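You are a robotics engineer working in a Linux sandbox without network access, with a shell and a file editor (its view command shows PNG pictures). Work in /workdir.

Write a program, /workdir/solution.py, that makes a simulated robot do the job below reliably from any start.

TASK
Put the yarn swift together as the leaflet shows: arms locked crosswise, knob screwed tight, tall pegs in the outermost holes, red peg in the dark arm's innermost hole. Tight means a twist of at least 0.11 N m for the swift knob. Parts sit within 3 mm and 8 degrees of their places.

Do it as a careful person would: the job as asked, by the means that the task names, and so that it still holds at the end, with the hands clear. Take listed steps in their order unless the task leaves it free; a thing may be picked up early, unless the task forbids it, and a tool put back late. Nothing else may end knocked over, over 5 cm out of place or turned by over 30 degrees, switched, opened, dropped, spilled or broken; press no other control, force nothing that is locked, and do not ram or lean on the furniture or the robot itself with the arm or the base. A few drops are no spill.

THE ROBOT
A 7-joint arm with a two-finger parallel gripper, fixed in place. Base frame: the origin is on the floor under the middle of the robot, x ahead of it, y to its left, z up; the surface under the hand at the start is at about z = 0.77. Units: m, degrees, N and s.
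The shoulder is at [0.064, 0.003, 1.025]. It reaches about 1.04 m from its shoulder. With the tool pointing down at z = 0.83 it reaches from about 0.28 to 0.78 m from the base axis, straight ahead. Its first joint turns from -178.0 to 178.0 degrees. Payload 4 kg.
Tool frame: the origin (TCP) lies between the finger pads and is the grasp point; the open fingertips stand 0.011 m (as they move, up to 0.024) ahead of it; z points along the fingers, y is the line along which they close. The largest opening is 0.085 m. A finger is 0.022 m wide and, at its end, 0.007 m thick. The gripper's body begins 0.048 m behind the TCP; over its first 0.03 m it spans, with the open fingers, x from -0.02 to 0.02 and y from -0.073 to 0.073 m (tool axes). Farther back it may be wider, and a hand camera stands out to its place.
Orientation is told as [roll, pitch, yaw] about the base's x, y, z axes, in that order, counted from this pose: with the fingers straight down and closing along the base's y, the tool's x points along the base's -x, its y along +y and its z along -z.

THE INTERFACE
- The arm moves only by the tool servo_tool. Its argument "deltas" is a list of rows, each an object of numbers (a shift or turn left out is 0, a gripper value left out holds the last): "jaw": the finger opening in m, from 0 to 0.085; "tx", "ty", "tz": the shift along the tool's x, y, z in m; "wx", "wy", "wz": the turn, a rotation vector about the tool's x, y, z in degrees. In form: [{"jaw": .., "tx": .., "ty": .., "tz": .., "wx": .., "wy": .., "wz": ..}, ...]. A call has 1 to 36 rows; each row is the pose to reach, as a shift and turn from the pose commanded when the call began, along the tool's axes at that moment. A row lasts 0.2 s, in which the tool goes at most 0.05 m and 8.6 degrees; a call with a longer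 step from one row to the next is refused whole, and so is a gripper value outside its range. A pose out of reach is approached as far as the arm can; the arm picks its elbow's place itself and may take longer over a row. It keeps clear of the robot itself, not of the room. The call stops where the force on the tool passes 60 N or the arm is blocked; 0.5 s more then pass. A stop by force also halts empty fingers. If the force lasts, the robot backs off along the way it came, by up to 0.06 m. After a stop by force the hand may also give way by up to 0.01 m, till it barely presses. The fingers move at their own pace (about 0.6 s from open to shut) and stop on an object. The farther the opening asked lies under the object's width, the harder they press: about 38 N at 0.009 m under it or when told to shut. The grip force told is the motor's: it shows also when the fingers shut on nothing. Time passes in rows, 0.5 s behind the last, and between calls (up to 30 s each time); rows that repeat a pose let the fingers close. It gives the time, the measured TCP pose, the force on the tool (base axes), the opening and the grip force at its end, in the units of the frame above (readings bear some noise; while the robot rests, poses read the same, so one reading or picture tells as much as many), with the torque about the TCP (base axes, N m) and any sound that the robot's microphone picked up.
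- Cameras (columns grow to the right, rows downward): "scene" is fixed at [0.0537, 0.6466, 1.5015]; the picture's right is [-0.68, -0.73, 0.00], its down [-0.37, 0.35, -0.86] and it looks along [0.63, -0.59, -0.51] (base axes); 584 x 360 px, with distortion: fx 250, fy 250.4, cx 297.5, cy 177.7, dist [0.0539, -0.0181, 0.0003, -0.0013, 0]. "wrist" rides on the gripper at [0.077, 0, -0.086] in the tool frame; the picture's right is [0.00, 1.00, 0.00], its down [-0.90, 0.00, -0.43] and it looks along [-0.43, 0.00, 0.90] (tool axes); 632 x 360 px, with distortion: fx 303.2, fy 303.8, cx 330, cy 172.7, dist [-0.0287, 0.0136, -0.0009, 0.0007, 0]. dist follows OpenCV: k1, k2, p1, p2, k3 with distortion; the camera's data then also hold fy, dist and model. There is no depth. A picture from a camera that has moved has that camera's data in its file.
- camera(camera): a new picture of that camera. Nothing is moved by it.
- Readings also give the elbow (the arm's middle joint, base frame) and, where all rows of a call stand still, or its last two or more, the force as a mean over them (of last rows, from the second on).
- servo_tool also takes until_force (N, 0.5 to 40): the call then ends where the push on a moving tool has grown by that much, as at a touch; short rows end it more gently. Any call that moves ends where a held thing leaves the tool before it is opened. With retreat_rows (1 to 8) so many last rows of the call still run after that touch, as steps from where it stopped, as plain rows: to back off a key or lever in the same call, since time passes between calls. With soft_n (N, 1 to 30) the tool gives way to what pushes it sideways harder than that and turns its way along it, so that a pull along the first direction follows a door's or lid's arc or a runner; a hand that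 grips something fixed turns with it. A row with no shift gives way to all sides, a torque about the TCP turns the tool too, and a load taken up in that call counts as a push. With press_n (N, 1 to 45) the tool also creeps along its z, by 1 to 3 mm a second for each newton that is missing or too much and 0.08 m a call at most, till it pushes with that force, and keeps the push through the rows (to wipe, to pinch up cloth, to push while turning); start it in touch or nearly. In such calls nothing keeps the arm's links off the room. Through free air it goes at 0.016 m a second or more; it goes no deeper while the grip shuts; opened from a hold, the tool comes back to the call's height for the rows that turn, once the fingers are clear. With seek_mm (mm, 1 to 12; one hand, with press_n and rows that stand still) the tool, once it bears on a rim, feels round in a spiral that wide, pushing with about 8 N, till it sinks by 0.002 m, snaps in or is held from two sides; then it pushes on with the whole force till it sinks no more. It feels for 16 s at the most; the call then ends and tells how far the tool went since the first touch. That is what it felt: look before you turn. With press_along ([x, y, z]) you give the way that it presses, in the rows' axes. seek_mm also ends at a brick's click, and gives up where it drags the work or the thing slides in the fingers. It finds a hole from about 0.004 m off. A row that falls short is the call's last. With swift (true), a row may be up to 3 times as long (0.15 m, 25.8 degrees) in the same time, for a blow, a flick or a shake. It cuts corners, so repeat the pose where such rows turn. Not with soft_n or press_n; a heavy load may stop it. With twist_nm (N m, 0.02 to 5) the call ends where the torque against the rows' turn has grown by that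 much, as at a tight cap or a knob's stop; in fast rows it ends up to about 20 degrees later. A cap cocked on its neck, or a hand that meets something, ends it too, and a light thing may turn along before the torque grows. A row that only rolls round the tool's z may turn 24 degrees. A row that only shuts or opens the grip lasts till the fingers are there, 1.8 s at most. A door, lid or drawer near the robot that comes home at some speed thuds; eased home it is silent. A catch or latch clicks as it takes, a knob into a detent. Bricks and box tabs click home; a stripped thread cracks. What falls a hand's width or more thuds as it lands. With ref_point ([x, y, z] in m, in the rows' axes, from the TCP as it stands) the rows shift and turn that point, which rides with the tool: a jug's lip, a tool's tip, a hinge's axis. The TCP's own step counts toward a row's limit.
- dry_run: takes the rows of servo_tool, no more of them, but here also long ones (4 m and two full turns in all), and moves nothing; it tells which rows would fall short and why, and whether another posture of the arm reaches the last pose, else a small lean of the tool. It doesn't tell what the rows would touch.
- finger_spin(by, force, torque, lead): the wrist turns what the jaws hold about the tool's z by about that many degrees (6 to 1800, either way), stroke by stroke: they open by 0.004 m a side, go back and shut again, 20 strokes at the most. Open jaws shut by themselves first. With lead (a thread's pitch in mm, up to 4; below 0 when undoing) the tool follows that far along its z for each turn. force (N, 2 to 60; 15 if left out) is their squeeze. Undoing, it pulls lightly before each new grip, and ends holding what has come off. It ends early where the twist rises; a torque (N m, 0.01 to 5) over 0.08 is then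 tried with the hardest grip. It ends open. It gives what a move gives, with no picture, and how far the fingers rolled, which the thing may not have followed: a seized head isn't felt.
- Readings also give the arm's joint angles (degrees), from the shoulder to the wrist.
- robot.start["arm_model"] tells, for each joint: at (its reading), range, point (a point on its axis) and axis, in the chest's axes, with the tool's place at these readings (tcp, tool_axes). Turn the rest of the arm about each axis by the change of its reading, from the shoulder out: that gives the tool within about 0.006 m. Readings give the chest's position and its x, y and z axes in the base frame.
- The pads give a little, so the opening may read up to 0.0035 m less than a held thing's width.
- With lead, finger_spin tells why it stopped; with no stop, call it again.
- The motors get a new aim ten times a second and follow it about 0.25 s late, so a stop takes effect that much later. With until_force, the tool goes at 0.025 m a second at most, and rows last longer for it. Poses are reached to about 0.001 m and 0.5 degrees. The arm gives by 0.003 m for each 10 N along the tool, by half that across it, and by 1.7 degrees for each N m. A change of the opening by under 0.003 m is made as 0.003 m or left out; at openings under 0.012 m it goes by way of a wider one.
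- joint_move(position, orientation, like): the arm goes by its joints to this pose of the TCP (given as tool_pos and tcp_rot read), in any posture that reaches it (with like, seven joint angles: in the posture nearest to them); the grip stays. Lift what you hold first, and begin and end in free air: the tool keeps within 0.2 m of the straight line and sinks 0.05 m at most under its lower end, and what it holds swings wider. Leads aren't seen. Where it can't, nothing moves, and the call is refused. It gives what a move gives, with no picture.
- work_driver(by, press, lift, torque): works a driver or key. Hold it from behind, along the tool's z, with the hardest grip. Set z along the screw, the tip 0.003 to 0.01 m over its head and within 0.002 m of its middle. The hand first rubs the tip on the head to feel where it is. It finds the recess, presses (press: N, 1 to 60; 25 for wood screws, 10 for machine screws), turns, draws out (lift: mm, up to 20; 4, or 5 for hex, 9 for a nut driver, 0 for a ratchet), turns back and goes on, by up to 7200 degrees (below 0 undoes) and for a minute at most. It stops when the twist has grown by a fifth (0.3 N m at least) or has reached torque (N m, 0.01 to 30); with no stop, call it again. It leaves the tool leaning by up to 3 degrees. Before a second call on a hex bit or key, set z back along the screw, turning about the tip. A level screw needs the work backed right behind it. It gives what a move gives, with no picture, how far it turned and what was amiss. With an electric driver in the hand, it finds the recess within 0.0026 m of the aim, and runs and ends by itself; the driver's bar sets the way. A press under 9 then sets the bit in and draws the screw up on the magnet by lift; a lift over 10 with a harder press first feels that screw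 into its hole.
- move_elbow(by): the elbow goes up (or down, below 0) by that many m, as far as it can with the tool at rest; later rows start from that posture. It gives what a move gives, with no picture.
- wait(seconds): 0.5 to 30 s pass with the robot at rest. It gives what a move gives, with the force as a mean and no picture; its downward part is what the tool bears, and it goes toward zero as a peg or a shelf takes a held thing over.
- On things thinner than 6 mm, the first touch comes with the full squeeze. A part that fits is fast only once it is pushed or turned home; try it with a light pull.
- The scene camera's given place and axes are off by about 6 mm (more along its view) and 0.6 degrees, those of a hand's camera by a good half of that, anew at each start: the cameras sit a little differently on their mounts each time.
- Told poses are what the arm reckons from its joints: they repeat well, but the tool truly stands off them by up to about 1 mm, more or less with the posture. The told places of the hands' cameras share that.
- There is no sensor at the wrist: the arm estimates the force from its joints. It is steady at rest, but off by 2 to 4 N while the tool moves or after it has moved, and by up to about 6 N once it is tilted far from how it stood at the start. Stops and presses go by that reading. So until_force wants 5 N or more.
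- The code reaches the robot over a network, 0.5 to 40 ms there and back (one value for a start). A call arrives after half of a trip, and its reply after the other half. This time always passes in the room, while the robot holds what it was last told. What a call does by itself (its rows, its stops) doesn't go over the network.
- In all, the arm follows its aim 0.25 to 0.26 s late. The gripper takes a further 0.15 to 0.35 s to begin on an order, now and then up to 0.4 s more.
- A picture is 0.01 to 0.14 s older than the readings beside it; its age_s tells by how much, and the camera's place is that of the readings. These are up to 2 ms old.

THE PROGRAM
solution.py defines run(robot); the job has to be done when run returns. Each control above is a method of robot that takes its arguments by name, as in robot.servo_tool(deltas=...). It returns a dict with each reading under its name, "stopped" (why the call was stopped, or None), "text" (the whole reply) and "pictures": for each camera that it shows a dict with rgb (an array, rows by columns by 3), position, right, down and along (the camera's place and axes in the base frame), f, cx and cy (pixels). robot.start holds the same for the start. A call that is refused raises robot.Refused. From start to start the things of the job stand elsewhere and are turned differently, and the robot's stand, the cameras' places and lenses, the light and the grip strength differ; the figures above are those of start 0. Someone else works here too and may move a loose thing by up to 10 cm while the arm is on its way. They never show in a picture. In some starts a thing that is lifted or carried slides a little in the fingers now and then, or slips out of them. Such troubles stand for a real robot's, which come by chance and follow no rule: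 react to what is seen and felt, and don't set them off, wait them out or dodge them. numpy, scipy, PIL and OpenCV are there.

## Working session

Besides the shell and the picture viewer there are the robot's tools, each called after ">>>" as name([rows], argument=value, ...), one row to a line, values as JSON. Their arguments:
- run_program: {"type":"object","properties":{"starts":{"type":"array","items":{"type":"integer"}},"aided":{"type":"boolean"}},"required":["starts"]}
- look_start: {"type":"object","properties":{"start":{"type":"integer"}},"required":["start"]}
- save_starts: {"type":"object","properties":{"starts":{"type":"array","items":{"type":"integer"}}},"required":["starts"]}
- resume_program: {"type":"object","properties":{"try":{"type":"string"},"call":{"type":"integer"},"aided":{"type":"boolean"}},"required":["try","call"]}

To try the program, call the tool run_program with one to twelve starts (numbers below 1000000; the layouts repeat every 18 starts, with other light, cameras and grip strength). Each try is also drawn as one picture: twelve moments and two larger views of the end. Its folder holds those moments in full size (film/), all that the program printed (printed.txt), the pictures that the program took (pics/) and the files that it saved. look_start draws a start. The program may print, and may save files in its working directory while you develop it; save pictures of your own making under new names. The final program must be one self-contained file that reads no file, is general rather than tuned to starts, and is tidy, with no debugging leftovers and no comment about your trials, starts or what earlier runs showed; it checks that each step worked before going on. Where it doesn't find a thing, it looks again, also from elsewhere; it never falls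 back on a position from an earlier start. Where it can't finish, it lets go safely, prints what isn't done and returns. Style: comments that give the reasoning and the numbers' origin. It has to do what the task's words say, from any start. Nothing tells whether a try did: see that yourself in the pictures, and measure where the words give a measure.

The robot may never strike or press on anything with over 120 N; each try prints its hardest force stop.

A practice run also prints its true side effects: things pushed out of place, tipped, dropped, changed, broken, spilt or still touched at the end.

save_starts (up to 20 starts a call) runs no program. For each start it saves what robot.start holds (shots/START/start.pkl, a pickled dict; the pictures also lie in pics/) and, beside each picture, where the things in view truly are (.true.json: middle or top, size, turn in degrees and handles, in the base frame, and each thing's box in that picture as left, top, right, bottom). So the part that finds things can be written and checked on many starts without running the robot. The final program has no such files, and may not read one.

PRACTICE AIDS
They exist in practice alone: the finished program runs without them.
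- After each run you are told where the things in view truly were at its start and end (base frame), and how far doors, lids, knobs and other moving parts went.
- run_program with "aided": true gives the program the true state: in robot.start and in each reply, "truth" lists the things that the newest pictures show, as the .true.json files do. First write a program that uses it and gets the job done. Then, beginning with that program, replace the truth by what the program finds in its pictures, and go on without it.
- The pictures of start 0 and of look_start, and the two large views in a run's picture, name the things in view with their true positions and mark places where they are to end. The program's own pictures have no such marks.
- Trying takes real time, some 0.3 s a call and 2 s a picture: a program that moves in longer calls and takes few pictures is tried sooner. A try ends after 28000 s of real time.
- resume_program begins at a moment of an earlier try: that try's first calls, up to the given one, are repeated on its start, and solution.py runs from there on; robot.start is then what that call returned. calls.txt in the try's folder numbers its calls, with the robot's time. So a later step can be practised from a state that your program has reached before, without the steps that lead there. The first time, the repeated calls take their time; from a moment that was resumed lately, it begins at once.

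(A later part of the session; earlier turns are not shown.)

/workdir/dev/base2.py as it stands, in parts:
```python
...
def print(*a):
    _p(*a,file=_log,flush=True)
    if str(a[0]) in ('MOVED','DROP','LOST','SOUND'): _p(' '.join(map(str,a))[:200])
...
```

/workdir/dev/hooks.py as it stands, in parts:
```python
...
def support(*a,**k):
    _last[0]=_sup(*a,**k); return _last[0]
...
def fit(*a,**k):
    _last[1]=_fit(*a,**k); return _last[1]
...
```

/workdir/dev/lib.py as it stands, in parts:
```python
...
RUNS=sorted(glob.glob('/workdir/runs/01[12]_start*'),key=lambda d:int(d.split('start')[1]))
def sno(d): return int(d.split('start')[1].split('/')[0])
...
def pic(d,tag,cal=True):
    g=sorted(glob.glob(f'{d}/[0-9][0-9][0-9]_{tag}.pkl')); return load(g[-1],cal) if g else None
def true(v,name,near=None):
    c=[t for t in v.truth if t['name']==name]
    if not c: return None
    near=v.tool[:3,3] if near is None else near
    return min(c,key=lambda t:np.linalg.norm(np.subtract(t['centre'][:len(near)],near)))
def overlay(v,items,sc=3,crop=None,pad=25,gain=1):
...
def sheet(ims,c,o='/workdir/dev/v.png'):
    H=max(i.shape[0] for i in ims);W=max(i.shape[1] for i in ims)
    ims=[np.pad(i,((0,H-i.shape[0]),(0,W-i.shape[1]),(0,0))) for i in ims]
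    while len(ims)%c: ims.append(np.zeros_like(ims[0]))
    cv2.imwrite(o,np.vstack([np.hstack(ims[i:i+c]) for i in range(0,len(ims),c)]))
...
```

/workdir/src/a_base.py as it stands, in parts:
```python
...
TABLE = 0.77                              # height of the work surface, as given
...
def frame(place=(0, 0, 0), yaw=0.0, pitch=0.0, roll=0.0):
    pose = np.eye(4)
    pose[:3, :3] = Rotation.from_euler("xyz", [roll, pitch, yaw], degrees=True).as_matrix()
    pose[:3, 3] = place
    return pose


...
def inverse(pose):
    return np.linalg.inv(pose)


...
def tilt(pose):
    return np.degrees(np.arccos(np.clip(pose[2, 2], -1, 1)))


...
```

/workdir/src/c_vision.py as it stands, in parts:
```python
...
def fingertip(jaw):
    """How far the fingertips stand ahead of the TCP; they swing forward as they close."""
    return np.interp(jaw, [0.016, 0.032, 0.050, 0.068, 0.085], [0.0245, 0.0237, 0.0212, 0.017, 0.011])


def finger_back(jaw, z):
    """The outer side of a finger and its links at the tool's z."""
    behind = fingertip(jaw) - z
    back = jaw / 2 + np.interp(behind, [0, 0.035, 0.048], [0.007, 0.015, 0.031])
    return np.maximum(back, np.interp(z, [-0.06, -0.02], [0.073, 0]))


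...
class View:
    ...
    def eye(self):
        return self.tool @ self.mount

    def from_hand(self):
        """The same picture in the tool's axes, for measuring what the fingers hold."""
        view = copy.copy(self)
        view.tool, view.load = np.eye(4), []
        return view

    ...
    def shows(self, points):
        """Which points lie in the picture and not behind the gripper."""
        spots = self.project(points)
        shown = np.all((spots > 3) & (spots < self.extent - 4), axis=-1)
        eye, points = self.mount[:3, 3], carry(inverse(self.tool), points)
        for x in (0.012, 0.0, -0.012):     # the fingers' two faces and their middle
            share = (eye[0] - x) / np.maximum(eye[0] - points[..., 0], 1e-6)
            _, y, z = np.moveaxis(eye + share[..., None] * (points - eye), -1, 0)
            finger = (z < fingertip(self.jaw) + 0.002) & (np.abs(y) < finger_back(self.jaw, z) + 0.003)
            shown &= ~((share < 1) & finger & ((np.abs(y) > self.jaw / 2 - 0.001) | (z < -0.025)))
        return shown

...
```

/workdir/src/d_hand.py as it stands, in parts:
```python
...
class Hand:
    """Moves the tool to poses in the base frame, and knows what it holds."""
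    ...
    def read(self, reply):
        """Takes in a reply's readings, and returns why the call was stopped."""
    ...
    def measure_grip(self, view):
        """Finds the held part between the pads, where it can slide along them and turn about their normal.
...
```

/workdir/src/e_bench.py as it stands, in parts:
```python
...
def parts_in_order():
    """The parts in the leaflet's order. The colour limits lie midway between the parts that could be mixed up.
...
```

```bash
cd /workdir/dev; cat > c17.py <<'E'
from lib import *
h=Hand.__new__(Hand); PP={p.name:p for p in parts_in_order()}; ims=[]
for s,tag in ((11,'dark'),(16,'light')):
    d=[d for d in RUNS if sno(d)==s][0]; tn=tag+' swift arm'
    v=pic(d,tag+'_grip'); w=pic(d,tag+'_over'); t=true(v,tn); part=PP[tag+' arm']; a=fit([v],part.shape,frame([*t['centre'][:2],.79],t['yaw']),[3,3,0,0,0,2],reaches=(6,4,2,1.5))
    h.held,h.grip=part,inverse(v.tool)@a; g0=h.grip; H=w.from_hand(); h.measure_grip(H); print(g0[:3,3]*1000,h.grip[:3,3]*1000,w.r['tcp_rot'],true(w,tn),inverse(w.tool)@[*true(w,tn)['centre'],1])
    g=h.grip
    for k in range(3):
        g=fit([H],part.shape,g,[3,1,3,1,5,1],reaches=(4,2,1.5),axes=np.eye(4)); print(g[:3,3]*1000,tilt(w.tool@g),support([H],part.shape,g))
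    ims.append(overlay(H,[(part.shape,h.grip)],sc=2.5,gain=1.5)[:,450:1200])
sheet(ims,2)
E
python c17.py
```

```text
[38.13 -0.16 22.61] [36.02 -0.06 29.66] [0.2, 0.0, 146.3] {'name': 'dark swift arm', 'centre': [0.642, 0.103, 0.918], 'size': [0.46, 0.032, 0.018], 'yaw': -34.0, 'tilt': 6, 'foot_top_z': [0.884, 0.951]} [ 0.04 -0.    0.02  1.  ]
[36.91 -0.17 30.7 ] 7.046049740867975 0.8045659530859417
[37.03 -0.23 30.99] 6.2596601716112 0.808552240039514
[37.05 -0.24 31.03] 6.1518517006244675 0.8083518036798387
[40.93 -0.78 21.47] [40.41 -0.64 25.72] [0.1, 0.3, -126.1] {'name': 'light swift arm', 'centre': [0.504, 0.119, 0.923], 'size': [0.46, 0.032, 0.018], 'yaw': 54.0, 'tilt': 3, 'foot_top_z': [0.901, 0.945]} [ 0.04 -0.    0.02  1.  ]
[40.28 -0.7  26.62] 3.9222057115219564 0.6914226532410163
[40.27 -0.72 26.67] 3.859704306718834 0.6905995210555548
[40.27 -0.72 26.67] 3.8635709020735987 0.6905845902133239
```

View /workdir/dev/v.png

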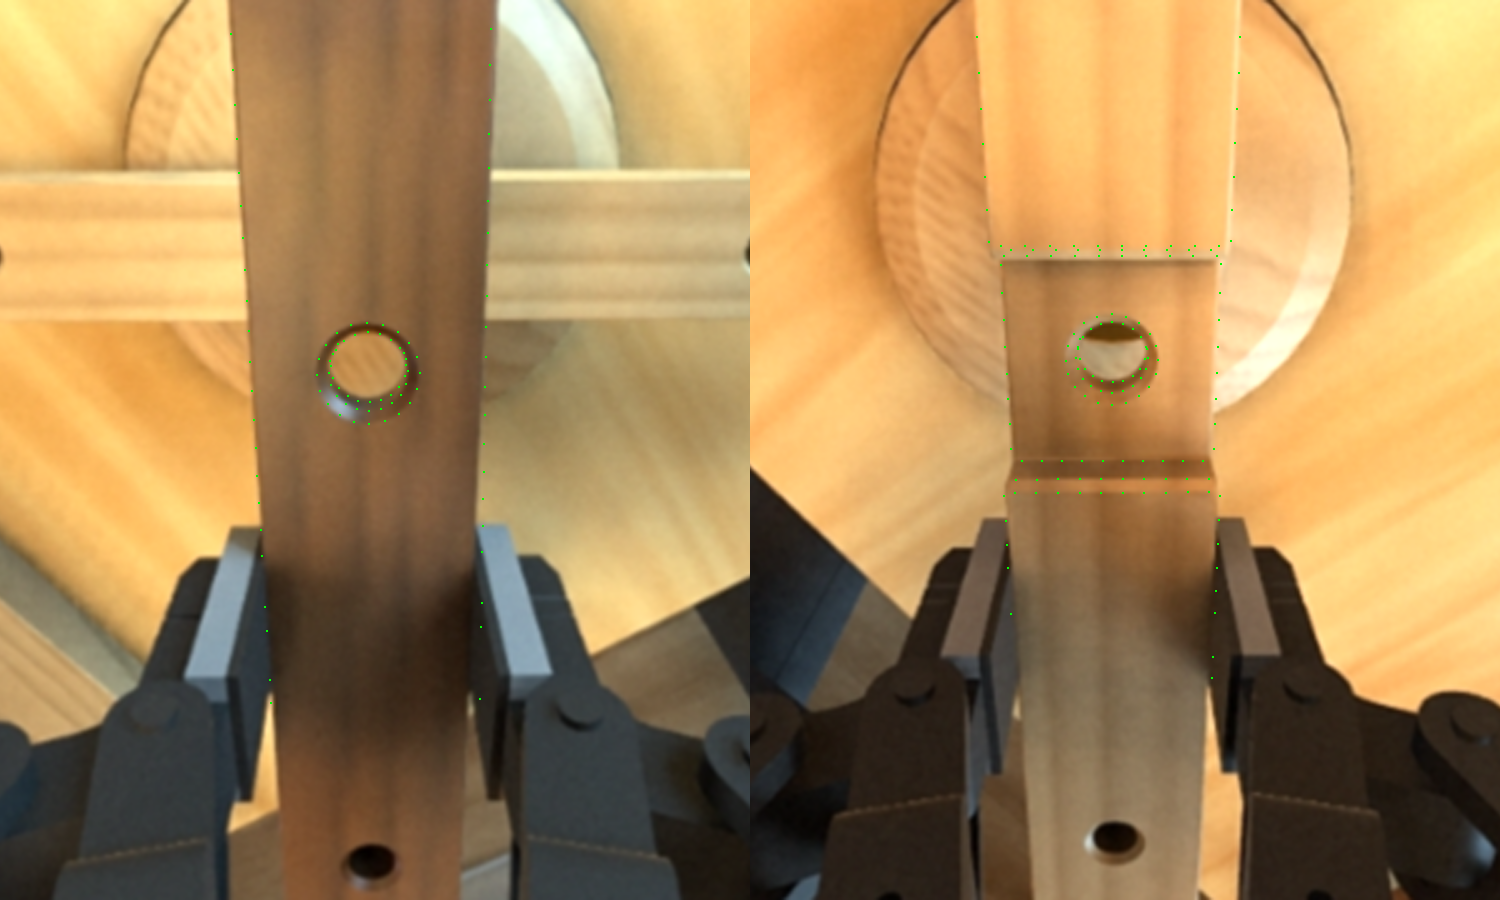

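```bash
cd /workdir; python - <<'E'
p='src/c_vision.py'; c=open(p).read()
c=c.replace("""            finger = (z < fingertip(self.jaw) + 0.002) & (np.abs(y) < finger_back(self.jaw, z) + 0.003)
            shown &= ~((share < 1) & finger & ((np.abs(y) > self.jaw / 2 - 0.001) | (z < -0.025)))
""","""            inner = np.minimum(self.jaw / 2 - 0.001, np.interp(z, [-0.045, -0.015], [0.012, 0.042]))
            finger = (z < fingertip(self.jaw) + 0.002) & (inner < np.abs(y)) & (np.abs(y) < finger_back(self.jaw, z) + 0.003)
            shown &= ~((share < 1) & finger)
""")
open(p,'w').write(c)
E
cd dev; cat > c18.py <<'E'
from lib import *
ims=[]
for tag in ('survey1','disc_near','light_near','peg0_over'):
    v=pic(RUNS[8],tag); im=np.clip(v.rgb[:,:,::-1]*1.4,0,255).astype(np.uint8).copy(); cs,_=cv2.findContours(v.unblocked,cv2.RETR_LIST,1); cv2.drawContours(im,cs,-1,(0,255,0)); ims.append(im)
sheet(ims,2)
PP={p.name:p for p in parts_in_order()}; pads=frame([0,0,.012])
for tags,nm,tn in ((['disc'],'brass disc','brass bearing disc'),(['collar'],'white collar','white collar'),(['knob'],'knob','swift knob'),(['light'],'light arm','light swift arm'),(['dark'],'dark arm','dark swift arm'),(['peg0','peg1','peg2','peg3'],'tall peg','tall swift peg'),(['red'],'red peg','short red peg')):
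    part=PP[nm]; D=[]
    for d in RUNS:
        for tag in tags:
            v=pic(d,tag+'_down')
            if v is None or pic(d,tag+'_hover') is None: continue
            t=true(v,tn); a=fit([v],part.shape,frame([*t['centre'][:2],TABLE+part.laid_out],t['yaw']),[3,3,0,.5*part.is_peg,.5*part.is_peg,2],reaches=(6,4,2,1.5)); g0=inverse(v.tool)@a
            for k in ('_over','_hover'):
                w=pic(d,tag+k); H=w.from_hand(); t=true(w,tn)
                if t['tilt']>1: continue
                gs=[fit([H],part.shape,g0,[1,.5,z,.3,2,.5],reaches=(6,4,2,1.5),axes=pads) for z in (0,1.5)]
                D.append(np.r_[(gs[0]-g0)[:3,3]*1000,(gs[1]-gs[0])[[0,2],3]*1000,tilt(w.tool@gs[0]),tilt(w.tool@gs[1]),[support([H],part.shape,g) for g in gs]])
    D=np.array(D); print(nm,len(D),'mean',D.mean(0),'\n     std',D.std(0),'\n     max',np.abs(D).max(0)[:7],D.min(0)[7:])
E
python c18.py
```

```text
brass disc 28 mean [-0.13  0.06 -0.    0.43 -0.5   0.39  0.34  0.79  0.79] 
     std [0.35 0.32 0.01 0.18 0.21 0.2  0.21 0.03 0.03] 
     max [0.94 0.65 0.02 0.91 1.06 0.8  0.73] [0.72 0.71]
white collar 28 mean [-0.11 -0.28 -0.01  0.68 -0.89  0.8   0.33  0.72  0.72] 
     std [0.28 0.55 0.01 0.26 0.34 0.38 0.21 0.03 0.03] 
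     max [0.68 1.03 0.05 1.18 1.51 1.78 0.78] [0.65 0.65]
knob 28 mean [-0.03 -0.13 -0.    0.1  -0.1   0.37  0.4   0.5   0.5 ] 
     std [0.49 0.21 0.01 0.34 0.37 0.21 0.19 0.06 0.07] 
     max [1.33 0.67 0.03 0.77 0.78 0.85 0.84] [0.36 0.35]
light arm 24 mean [-0.14 -0.29  0.14 -0.17  0.37  0.32  0.33  0.75  0.76] 
     std [0.44 0.54 0.19 0.16 0.33 0.2  0.14 0.04 0.04] 
     max [1.55 1.44 0.56 0.5  1.04 1.04 0.63] [0.69 0.69]
dark arm 22 mean [-0.13 -0.22  0.17 -0.22  0.44  0.37  0.46  0.75  0.75] 
     std [0.23 0.53 0.14 0.2  0.39 0.22 0.19 0.03 0.03] 
     max [0.69 1.16 0.45 0.63 1.26 0.78 0.77] [0.69 0.68]
tall peg 112 mean [ 0.65 -0.22 -0.21  0.01 -0.12  0.46  0.38  0.61  0.61] 
     std [0.43 0.52 0.18 0.08 0.37 0.3  0.25 0.05 0.06] 
     max [2.08 1.55 0.81 0.3  1.08 1.5  1.38] [0.48 0.48]
red peg 28 mean [ 0.62 -0.33 -0.   -0.03  0.07  0.71  0.68  0.56  0.55] 
     std [0.28 0.62 0.01 0.16 0.31 0.37 0.37 0.05 0.05] 
     max [1.39 1.65 0.03 0.47 0.88 1.43 1.44] [0.43 0.41]
```

View /workdir/dev/v.png

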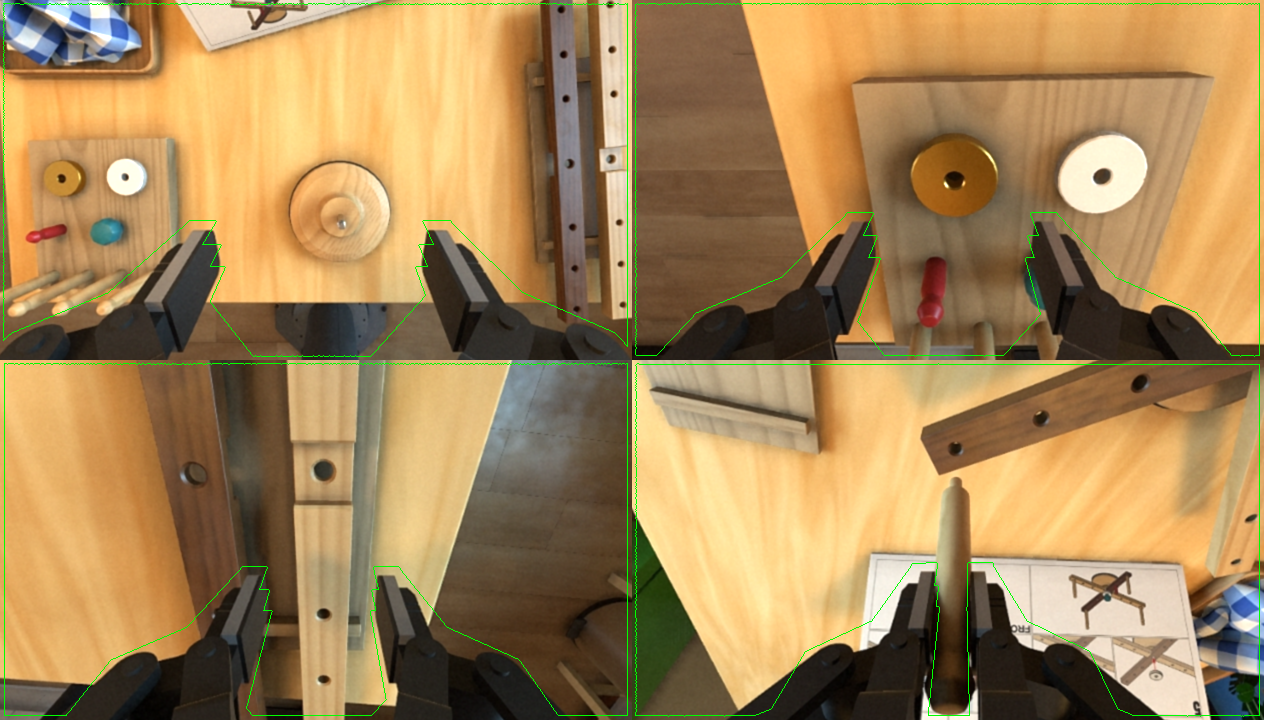

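```bash
cd /workdir && wc -l src/*.py && cat src/a_base.py src/b_shapes.py src/c_vision.py
```

```text
   73 src/a_base.py
  143 src/b_shapes.py
  270 src/c_vision.py
  144 src/d_hand.py
  215 src/e_bench.py
  215 src/f_job.py
 1060 total
import collections
import copy
import dataclasses
import functools
import itertools

import cv2
import numpy as np
from scipy.ndimage import maximum_filter
from scipy.signal import fftconvolve
from scipy.spatial import cKDTree
from scipy.spatial.transform import Rotation

MM = 0.001
TABLE = 0.77                              # height of the work surface, as given
UP = np.array([0.0, 0.0, 1.0])


# ---------------------------------------------------------------- poses (4 x 4 matrices)

def frame(place=(0, 0, 0), yaw=0.0, pitch=0.0, roll=0.0):
    pose = np.eye(4)
    pose[:3, :3] = Rotation.from_euler("xyz", [roll, pitch, yaw], degrees=True).as_matrix()
    pose[:3, 3] = place
    return pose


def tool_frame(place, yaw, pitch, roll=0.0):
    """The tool's pose from the robot's angles, which count from fingers straight down."""
    return frame(place, yaw, pitch, roll) @ np.diag([-1.0, 1.0, -1.0, 1.0])


def inverse(pose):
    return np.linalg.inv(pose)


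def carry(pose, points):
    return np.asarray(points) @ pose[:3, :3].T + pose[:3, 3]


def nudged(pose, change):
    """The pose shifted (m) and turned (rad) along and about its own axes."""
    step = np.eye(4)
    step[:3, 3] = change[:3]
    step[:3, :3] = cv2.Rodrigues(np.array(change[3:], float))[0]
    return pose @ step


def raised(pose, by):
    return frame(by * UP) @ pose


def unit(angle):
    return np.array([np.cos(np.radians(angle)), np.sin(np.radians(angle))])


def bearing(vector):
    return np.degrees(np.arctan2(vector[1], vector[0]))


def wrap(angle, period=360):
    return (angle + period / 2) % period - period / 2


def tilt(pose):
    return np.degrees(np.arccos(np.clip(pose[2, 2], -1, 1)))


def apart(a, b):
    """Level distance between two poses."""
    return np.linalg.norm(a[:2, 3] - b[:2, 3])


# ---------------------------------------------------------------- shapes

def line(a, b, spacing):
    run = np.subtract(b, a)
    count = max(1, int(np.linalg.norm(run) / spacing))
    return a + (np.arange(count)[:, None] + 0.5) / count * run, np.tile(run / np.linalg.norm(run), (count, 1))


def ring(x, r, z, a=np.arange(20) * np.pi / 10):
    return np.c_[x + r * np.cos(a), r * np.sin(a), z + 0 * a], np.c_[-np.sin(a), np.cos(a), 0 * a]


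class Turned:
    """A body of revolution about z, given by its section as (radius, height) in mm.

    The section runs from the underside outward, up, and inward again. A corner marked with a
    third number shows as a line even where it is no silhouette.
    """

    AXIS, SPACING = 2, 1.5 * MM

    def __init__(self, section):
        self.corners = np.array([c[:2] for c in section], float) * MM
        self.creases = np.array([len(c) > 2 for c in section])
        self.radius, self.height = self.corners.max(axis=0)
        # The section as a bitmap of 0.2 mm cells, a little shrunk so that it doesn't hide its own skin.
        cells = np.zeros((int(self.height / 2e-4) + 12, int(self.radius / 2e-4) + 12), np.uint8)
        outline = np.round(self.corners / 2e-4 + [0, 4]).astype(np.int32)
        self.cells = cv2.erode(cv2.fillPoly(cells, [outline], 1), np.ones((5, 5), np.uint8)) > 0

    def contains(self, points):
        col = np.minimum(np.hypot(points[..., 0], points[..., 1]) / 2e-4, self.cells.shape[1] - 1)
        row = np.clip(points[..., 2] / 2e-4 + 4.5, 0, self.cells.shape[0] - 1)
        return self.cells[row.astype(int), col.astype(int)]

    def lines(self, eye):
        """Points and directions of the creases and of the silhouette as seen from eye."""
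        away, toward = np.hypot(eye[0], eye[1]), np.arctan2(eye[1], eye[0])
        run = np.roll(self.corners, -1, axis=0) - self.corners
        pieces = []
        for k, ((r, h), (dr, dh)) in enumerate(zip(self.corners, run)):
            if r == 0:
                continue
            count = int(np.clip(2 * np.pi * r / self.SPACING, 20, 120))
            a = np.arange(count) * 2 * np.pi / count
            facing = [up * (away * np.cos(a - toward) - r) > out * (eye[2] - h) for out, up in (run[k - 1], run[k])]
            pieces.append(ring(0, r, h, a[facing[0] | facing[1] if self.creases[k] else facing[0] ^ facing[1]]))
            if dh > 0 and abs(cone := r + dr / dh * (eye[2] - h)) < away:
                for side in toward + np.arccos(cone / away) * np.array([-1, 1]):
                    out = np.array([np.cos(side), np.sin(side), 0])
                    pieces.append(line(r * out + h * UP, (r + dr) * out + (h + dh) * UP, self.SPACING))
        return [np.vstack(column) for column in zip(*pieces)]


class Bar:
    """An arm of the swift: x runs along it, and the origin lies under its middle."""

    AXIS = 0
    radius, HALF_WIDTH, height = 230 * MM, 16 * MM, 18 * MM
    HOLES = np.array([-210, -150, -90, 90, 150, 210]) * MM
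    HOLE, BORE, NOTCH, BEVEL = 4.1 * MM, 5.5 * MM, 16.3 * MM, 1.5 * MM     # radii, half length, depth

    def __init__(self, notch_up):
        end, half, top = self.radius, self.HALF_WIDTH, self.height
        self.waist = (0, top / 2) if notch_up else (top / 2, top)    # what the notch leaves of the height
        pieces = []
        for side in (-1, 1):
            for z, waist in zip((0, top), self.waist):
                pieces += [line((side * end, -half, z), (side * end, half, z), 2 * MM),
                           line((-self.NOTCH, side * half, waist), (self.NOTCH, side * half, waist), 4 * MM)]
                pieces += [line((side * self.NOTCH, y, z), (side * end, y, z), 4 * MM) for y in (-half, half)]
            if notch_up:
                for x, z in ((self.NOTCH, top / 2), (self.NOTCH, top - self.BEVEL), (self.NOTCH + self.BEVEL, top)):
                    pieces.append(line((side * x, -half, z), (side * x, half, z), 3 * MM))
        pieces += [ring(x, self.HOLE, z) for x in self.HOLES for z in (1 * MM, top - 1 * MM)]
        pieces += [ring(0, self.BORE + self.BEVEL, self.waist[1]), ring(0, self.BORE, self.waist[1] - self.BEVEL),
                   ring(0, self.BORE, self.waist[0] + self.BEVEL)]
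        self.points, self.directions = map(np.vstack, zip(*pieces))

    def contains(self, points):
        x, y, z = np.abs(points[..., 0]), np.abs(points[..., 1]), points[..., 2]
        skin = 0.3 * MM
        low, high = (np.where(x < self.NOTCH + self.BEVEL, w, full) for w, full in zip(self.waist, (0, self.height)))
        solid = (x < self.radius - skin) & (y < self.HALF_WIDTH - skin) & (z > low + skin) & (z < high - skin)
        mouth = skin + np.maximum(z - high + self.BEVEL, 0)
        in_hole = (x > 0.06) & (np.hypot(wrap(x - 0.09, 0.06), y) < self.HOLE + mouth)
        return solid & ~in_hole & (np.hypot(x, y) > self.BORE + mouth)

    def lines(self, eye):
        return self.points, self.directions


class Stack:
    """Several (shape, pose) members that move as one, upright about z."""

    AXIS = 2

    def __init__(self, members):
        self.members = members
        self.radius = max(shape.radius for shape, _ in members)
        self.height = max(pose[2, 3] + shape.height for shape, pose in members)

    def lines(self, eye):
        pieces = [(pose, *shape.lines(carry(inverse(pose), eye))) for shape, pose in self.members]
        return (np.vstack([carry(pose, points) for pose, points, _ in pieces]),
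                np.vstack([directions @ pose[:3, :3].T for pose, _, directions in pieces]))


def solids(bodies):
    """The (shape, pose) bodies with each stack taken apart."""
    return [(member, pose @ place) for shape, pose in bodies
            for member, place in getattr(shape, "members", [(shape, np.eye(4))])]


@functools.cache
def filling(shape):
    """Points about 6 mm apart that fill the shape, for judging clearance."""
    level = np.arange(0, shape.radius, 6 * MM)
    level = np.r_[-level[:0:-1], level]
    heights = np.linspace(MM, shape.height - MM, int(shape.height / (6 * MM)) + 1)
    grid = np.stack(np.meshgrid(level, level, heights), axis=-1).reshape(-1, 3)
    return grid[shape.contains(grid)]


def washer(height):
    return Turned([(5.3, 1), (6.3, 0), (24.8, 0), (25.7, 1), (25.8, height - 1, 1), (24.9, height, 1),
                   (6.3, height, 1), (5.3, height - 1, 1)])


def peg(length):
    return Turned([(0, 0), (2.4, 0), (3.9, 3.5), (3.9, 17), (7.9, 17), (7.9, length - 22), (6.1, length - 16),
                   (8.1, length - 7), (5, length, 1), (0, length)])


# The parts' measures, taken from close pictures of the hand camera.
FOOT = Turned([(0, 0), (76.1, 0), (76.7, 11), (74, 12, 1), (73.8, 18), (73, 21.3), (60, 26), (34, 28), (27, 42),
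               (27.3, 50, 1), (4.9, 50, 1), (4.9, 91.5), (4, 92), (4, 103.5), (3.3, 105.5), (0, 105.5)])
KNOB = Turned([(0, 0), (10, 0), (13, 5), (17.3, 12.5), (17.9, 23), (15, 30, 1), (8, 31), (0, 31)])
DISC, COLLAR = washer(12), washer(10)
LIGHT_ARM, DARK_ARM = Bar(notch_up=True), Bar(notch_up=False)
TALL_PEG, RED_PEG = peg(125), peg(65)


# ---------------------------------------------------------------- pictures

# Support (see below) of 0.5 to 0.9 is usual for a part that is there, and under 0.3 for a bare place.
SEEN, SURE = 0.35, 0.45


def sample(image, spots, how=cv2.INTER_LINEAR):
    """The image's values at a two-dimensional array of (column, row) spots."""
    return cv2.remap(image, np.ascontiguousarray(spots, np.float32), None, how,
                     borderMode=cv2.BORDER_REPLICATE)


def grey(rgb):
    return cv2.transform(rgb, np.full((1, 3), 1 / 3))


def faint_slope(rgb):
    """The change per pixel that noise and wood grain reach: about 2 % of the brightness."""
    return 0.6 + 0.015 * cv2.blur(grey(rgb), (5, 5))


def grain(rgb):
    """A vector at twice the gradient's angle: 1 long on a clear edge, nothing on average over clutter."""
    gx, gy = (cv2.Sobel(rgb, -1, k, 1 - k, scale=1 / 8) for k in (1, 0))
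    xx, yy, xy = grey(gx * gx), grey(gy * gy), grey(gx * gy)
    total = xx + yy + faint_slope(rgb) ** 2
    return cv2.merge([(xx - yy) / total, 2 * xy / total])


def told_eye(picture):
    left, _, right = np.linalg.svd(np.array([picture[k] for k in ("right", "down", "along")]).T)
    eye = frame(picture["position"])
    eye[:3, :3] = left @ right
    return eye


def fingertip(jaw):
    """How far the fingertips stand ahead of the TCP; they swing forward as they close."""
    return np.interp(jaw, [0.016, 0.032, 0.050, 0.068, 0.085], [0.0245, 0.0237, 0.0212, 0.017, 0.011])


def finger_back(jaw, z):
    """The outer side of a finger and its links at the tool's z."""
    behind = fingertip(jaw) - z
    back = jaw / 2 + np.interp(behind, [0, 0.035, 0.048], [0.007, 0.015, 0.031])
    return np.maximum(back, np.interp(z, [-0.06, -0.02], [0.073, 0]))


def unhidden(points, eye, bodies):
    """Which points have none of the (shape, pose) bodies between them and the eye."""
    free = np.ones(len(points), bool)
    for shape, pose in solids(bodies):
        start = carry(inverse(pose), points)
        ray = carry(inverse(pose), eye) - start
        # Only the stretch of each ray between the body's underside and its top can be blocked.
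        rise = np.where(np.abs(ray[:, 2]) < 1e-6, 1e-6, ray[:, 2])
        ends = np.clip((np.array([[0], [shape.height]]) - start[:, 2]) / rise, 0, 1)
        near, far = ends.min(axis=0), ends.max(axis=0)
        share = near[:, None] + (far - near)[:, None] * np.linspace(0.02, 1, 40) ** 1.5
        free &= ~shape.contains(start[:, None] + share[..., None] * ray[:, None]).any(axis=1)
    return free


# A shape's visible lines: points in its own axes, their pixels, the lines' normals in the
# picture, and which of them run across the shape's length.
Outline = collections.namedtuple("Outline", "points spots normals across")


class View:
    """One undistorted picture of the hand camera with the tool's pose at that moment."""

    def __init__(self, picture, tool, mount, jaw):
        self.tool, self.mount, self.jaw = tool, mount, jaw
        self.load = []                    # (shape, pose in the tool) of what the fingers hold
        self.focal = np.array([picture["f"], picture.get("fy", picture["f"])])
        self.middle = np.array([picture["cx"], picture["cy"]])
        self.lens = np.array([[self.focal[0], 0, self.middle[0]], [0, self.focal[1], self.middle[1]], [0, 0, 1]])
        self.extent = np.array(picture["rgb"].shape[1::-1])
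        spots, _ = cv2.initUndistortRectifyMap(self.lens, np.array(picture.get("dist", [0] * 5), float), None,
                                               self.lens, tuple(self.extent), cv2.CV_32FC2)
        self.rgb = sample(cv2.GaussianBlur(picture["rgb"].astype(np.float32), (0, 0), 0.7), spots, cv2.INTER_CUBIC)
        self.bright = np.percentile(grey(self.rgb), 75)
        self.faint = faint_slope(self.rgb)
        self.grain = grain(self.rgb)

    @property
    def eye(self):
        return self.tool @ self.mount

    def from_hand(self):
        """The same picture in the tool's axes, for measuring what the fingers hold."""
        view = copy.copy(self)
        view.tool, view.load = np.eye(4), []
        return view

    def pixels(self, seen):
        """Pixels of points that are given in the camera's axes."""
        return seen[..., :2] / np.maximum(seen[..., 2:], 0.01) * self.focal + self.middle

    def project(self, points):
        return self.pixels(carry(inverse(self.eye), points))

    def shows(self, points):
        """Which points lie in the picture and not behind the gripper."""
        spots = self.project(points)
        shown = np.all((spots > 3) & (spots < self.extent - 4), axis=-1)
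        eye, points = self.mount[:3, 3], carry(inverse(self.tool), points)
        for x in (0.012, 0.0, -0.012):     # the fingers' two faces and their middle
            share = (eye[0] - x) / np.maximum(eye[0] - points[..., 0], 1e-6)
            _, y, z = np.moveaxis(eye + share[..., None] * (points - eye), -1, 0)
            inner = np.minimum(self.jaw / 2 - 0.001, np.interp(z, [-0.045, -0.015], [0.012, 0.042]))
            finger = (z < fingertip(self.jaw) + 0.002) & (inner < np.abs(y)) & (np.abs(y) < finger_back(self.jaw, z) + 0.003)
            shown &= ~((share < 1) & finger)
        return shown

    def unblocked(self):
        """The pixels through which the camera sees past the gripper."""
        rays = (np.dstack(np.meshgrid(*map(np.arange, self.extent))) - self.middle) / self.focal
        return self.shows(carry(self.eye, np.dstack([rays, np.ones(rays.shape[:2])]))).astype(np.uint8)

    def laid_flat(self, corner, spacing, count):
        """The picture on a level square grid that begins at corner, and where on it anything is seen."""
        grid = inverse(self.eye)[:3] @ [[spacing, 0, corner[0]], [0, spacing, corner[1]], [0, 0, corner[2]], [0, 0, 1]]
        laid, shown = (cv2.warpPerspective(image, self.lens @ grid, (count, count), borderMode=cv2.BORDER_REPLICATE,
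                                           flags=cv2.INTER_LINEAR | cv2.WARP_INVERSE_MAP)
                       for image in (self.rgb, self.unblocked))
        ahead = np.add.outer(grid[2, 1] * np.arange(count), grid[2, 0] * np.arange(count) + grid[2, 2]) > 0
        return laid, shown * ahead

    def outline(self, shape, pose, others=()):
        eye = self.eye[:3, 3]
        points, directions = shape.lines(carry(inverse(pose), eye))
        bodies = [(shape, pose), *others] + [(held, self.tool @ grip) for held, grip in self.load]
        shown = np.flatnonzero(self.shows(carry(pose, points)))
        shown = shown[unhidden(carry(pose, points[shown]), eye, bodies)]
        points, directions = points[shown], directions[shown]
        spots = self.project(carry(pose, points))
        along = self.project(carry(pose, points + 1e-4 * directions)) - spots
        along /= np.linalg.norm(along, axis=1, keepdims=True) + 1e-12
        return Outline(points, spots, along[:, ::-1] * [1, -1], np.abs(directions[:, shape.AXIS]) < 0.98)

    def nearest_edges(self, spots, normals, reach):
        """For each spot, the best edge within reach pixels along its normal, and a weight."""
        offsets = np.arange(-reach - 1, reach + 1.01, 0.5)
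        line = spots[:, None] + normals[:, None] * offsets[:, None]
        aside = (normals[:, ::-1] * [1, -1])[:, None]
        colour = sum(sample(self.rgb, line + k * aside, cv2.INTER_CUBIC) for k in (-1, 0, 1)) / 3
        slope = np.sqrt(np.mean((colour[:, 2:] - colour[:, :-2]) ** 2, axis=2))
        before, here, after, offsets = slope[:, :-2], slope[:, 1:-1], slope[:, 2:], offsets[2:-2]
        strength = here / (here + 2 * sample(self.faint, spots[:, None]))
        strength *= (here >= before) & (here >= after)
        best = np.argmax(strength * np.exp(-0.5 * (offsets / reach) ** 2), axis=1)
        before, here, after, strength = (a[np.arange(len(best)), best] for a in (before, here, after, strength))
        offset = offsets[best] + 0.25 * (before - after) / np.minimum(before - 2 * here + after, -1e-6) * (strength > 0)
        return spots + normals * offset[:, None], strength ** 2


def support(views, shape, pose, others=()):
    """How well the shape's lines lie on edges: 0 over clutter or out of sight, 1 at best.

    Lines across the shape count double, since the long ones also match where it is shifted lengthwise.
    """
    agree, across = [np.zeros(5)], [np.ones(5, bool)]
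    for view in views:
        seen = view.outline(shape, pose, others)
        if len(seen.spots):
            agree.append(((sample(view.grain, seen.spots[None])[0] @ [1, 1j]) / (seen.normals @ [1, 1j]) ** 2).real)
            across.append(seen.across)
    agree, across = np.concatenate(agree), np.concatenate(across)
    return (agree.mean() + agree[across].mean()) / 2


def fit(views, shape, pose, slack, others=(), reaches=(4, 3, 2, 1.5, 1.5), axes=None, mount_slack=None):
    """Moves the pose till the shape's lines lie on the pictures' edges.

    slack tells how far the pose may be off along and about the axes, by default its own (mm,
    degrees). With mount_slack, the camera's place on the hand is fitted too, and set in the views.
    """
    scale = np.array([MM] * 3 + [np.radians(1)] * 3)
    spread = np.r_[slack * scale, (mount_slack or [0] * 6) * scale]
    free = np.flatnonzero(spread)
    axes = pose if axes is None else axes
    start, mount, change = inverse(axes) @ pose, views[0].mount, np.zeros(12)
    for reach in reaches:
        found = []
        for view in views:
            points, spots, normals, _ = view.outline(shape, pose, others)
            if len(points):
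                found.append((view, points, normals, *view.nearest_edges(spots, normals, reach)))
        if not found:
            break

        def misses(trial):
            into_camera, moved = inverse(nudged(mount, trial[6:])), nudged(axes, trial[:6]) @ start
            return np.concatenate([
                np.sum((view.pixels(carry(into_camera @ inverse(view.tool) @ moved, points)) - edges) * normals, axis=1)
                for view, points, normals, edges, _ in found])

        miss = misses(change)
        slopes = np.array([misses(change + 1e-3 * spread * np.eye(12)[k]) - miss for k in free]).T / 1e-3
        strength = np.concatenate([f[-1] for f in found])
        state, step = change[free] / spread[free], np.zeros(len(free))
        for _ in range(6):
            # Cauchy weights drop stray edges. Neighbouring points err alike, so each counts as a
            # measurement of only about a pixel.
            weight = strength / (1 + ((miss + slopes @ step) / (reach / 4)) ** 2)
            step = -np.linalg.solve(slopes.T * weight @ slopes + np.eye(len(free)), slopes.T * weight @ miss + state)
        change[free] += step * spread[free]
        pose = nudged(axes, change[:6]) @ start
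        for view in views:
            view.mount = nudged(mount, change[6:])
    return pose


def guesses(views, shape, stances, middle, span, count):
    """The likeliest poses within span of middle: stances (poses over the origin), shifted.

    The pictures are laid flat at the heights of the lines that the shape shows from above, and
    their grain is matched with those lines at every place at once.
    """
    depth = min(np.linalg.norm(view.eye[:3, 3] - [*middle, TABLE]) for view in views)
    fine = min(depth, 0.36) / views[0].focal[0]          # what a pixel covers
    pool = 3 if shape.radius > 0.1 else 2
    reach = int(max(shape.radius, shape.height) / (fine * pool)) + 2
    half = int(span / (fine * pool)) + reach
    cells, corner = 2 * half + 1, middle - (pool * half + (pool - 1) / 2) * fine

    @functools.cache
    def flat(level):
        total, seen = 0, 0
        for view in views:
            laid, shown = view.laid_flat([*corner, level], fine, pool * cells)
            shown = shown[::pool, ::pool]
            total = total + cv2.resize(grain(laid), (cells, cells), interpolation=cv2.INTER_AREA).view(np.complex64)[..., 0] * shown
            seen = seen + shown
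        return total / (seen + np.float32(0.3))

    best, chosen = np.full((cells, cells), -np.inf), np.zeros((cells, cells), int)
    for k, stance in enumerate(stances):
        above = stance[:3, 3] + 10 * UP
        points, directions = shape.lines(carry(inverse(stance), above))
        points, directions = carry(stance, points), directions @ stance[:3, :3].T
        shown = unhidden(points, above, [(shape, stance)])
        points, directions = points[shown], directions[shown]
        levels = np.round((points[:, 2] - points[:, 2].max()) / 0.006)
        score = 0
        for level in np.unique(levels):
            mine = levels == level
            if mine.mean() > 0.07:
                cols, rows = (reach - np.round(points[mine, :2] / (fine * pool))).astype(int).T
                lines = np.zeros((2 * reach + 1,) * 2, np.complex64)
                np.add.at(lines, (rows, cols), -np.conj(directions[mine, :2] @ [1, 1j]) ** 2 / len(points))
                score = score + fftconvolve(flat(round(np.median(points[mine, 2]), 3)), lines, "same").real
        chosen[score > best] = k
        best = np.maximum(best, score)
    best, chosen = (a[reach:-reach, reach:-reach] for a in (best, chosen))
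    rows, cols = np.nonzero(best == maximum_filter(best, 7))
    order = np.argsort(-best[rows, cols])[:count]
    places = middle + (np.c_[cols, rows][order] - half + reach) * fine * pool
    return [frame([*place, 0]) @ stances[k] for place, k in zip(places, chosen[rows, cols][order])]


def colour(views, shape, pose, others=()):
    """The middle colour inside the shape's outline, as a share of the picture's brighter parts."""
    spots = [(view, view.outline(shape, pose, others).spots) for view in views]
    inside = [sample(view.rgb, (s + s.mean(axis=0))[None] / 2)[0] / view.bright for view, s in spots if len(s)]
    return np.median(np.vstack(inside), axis=0)
```

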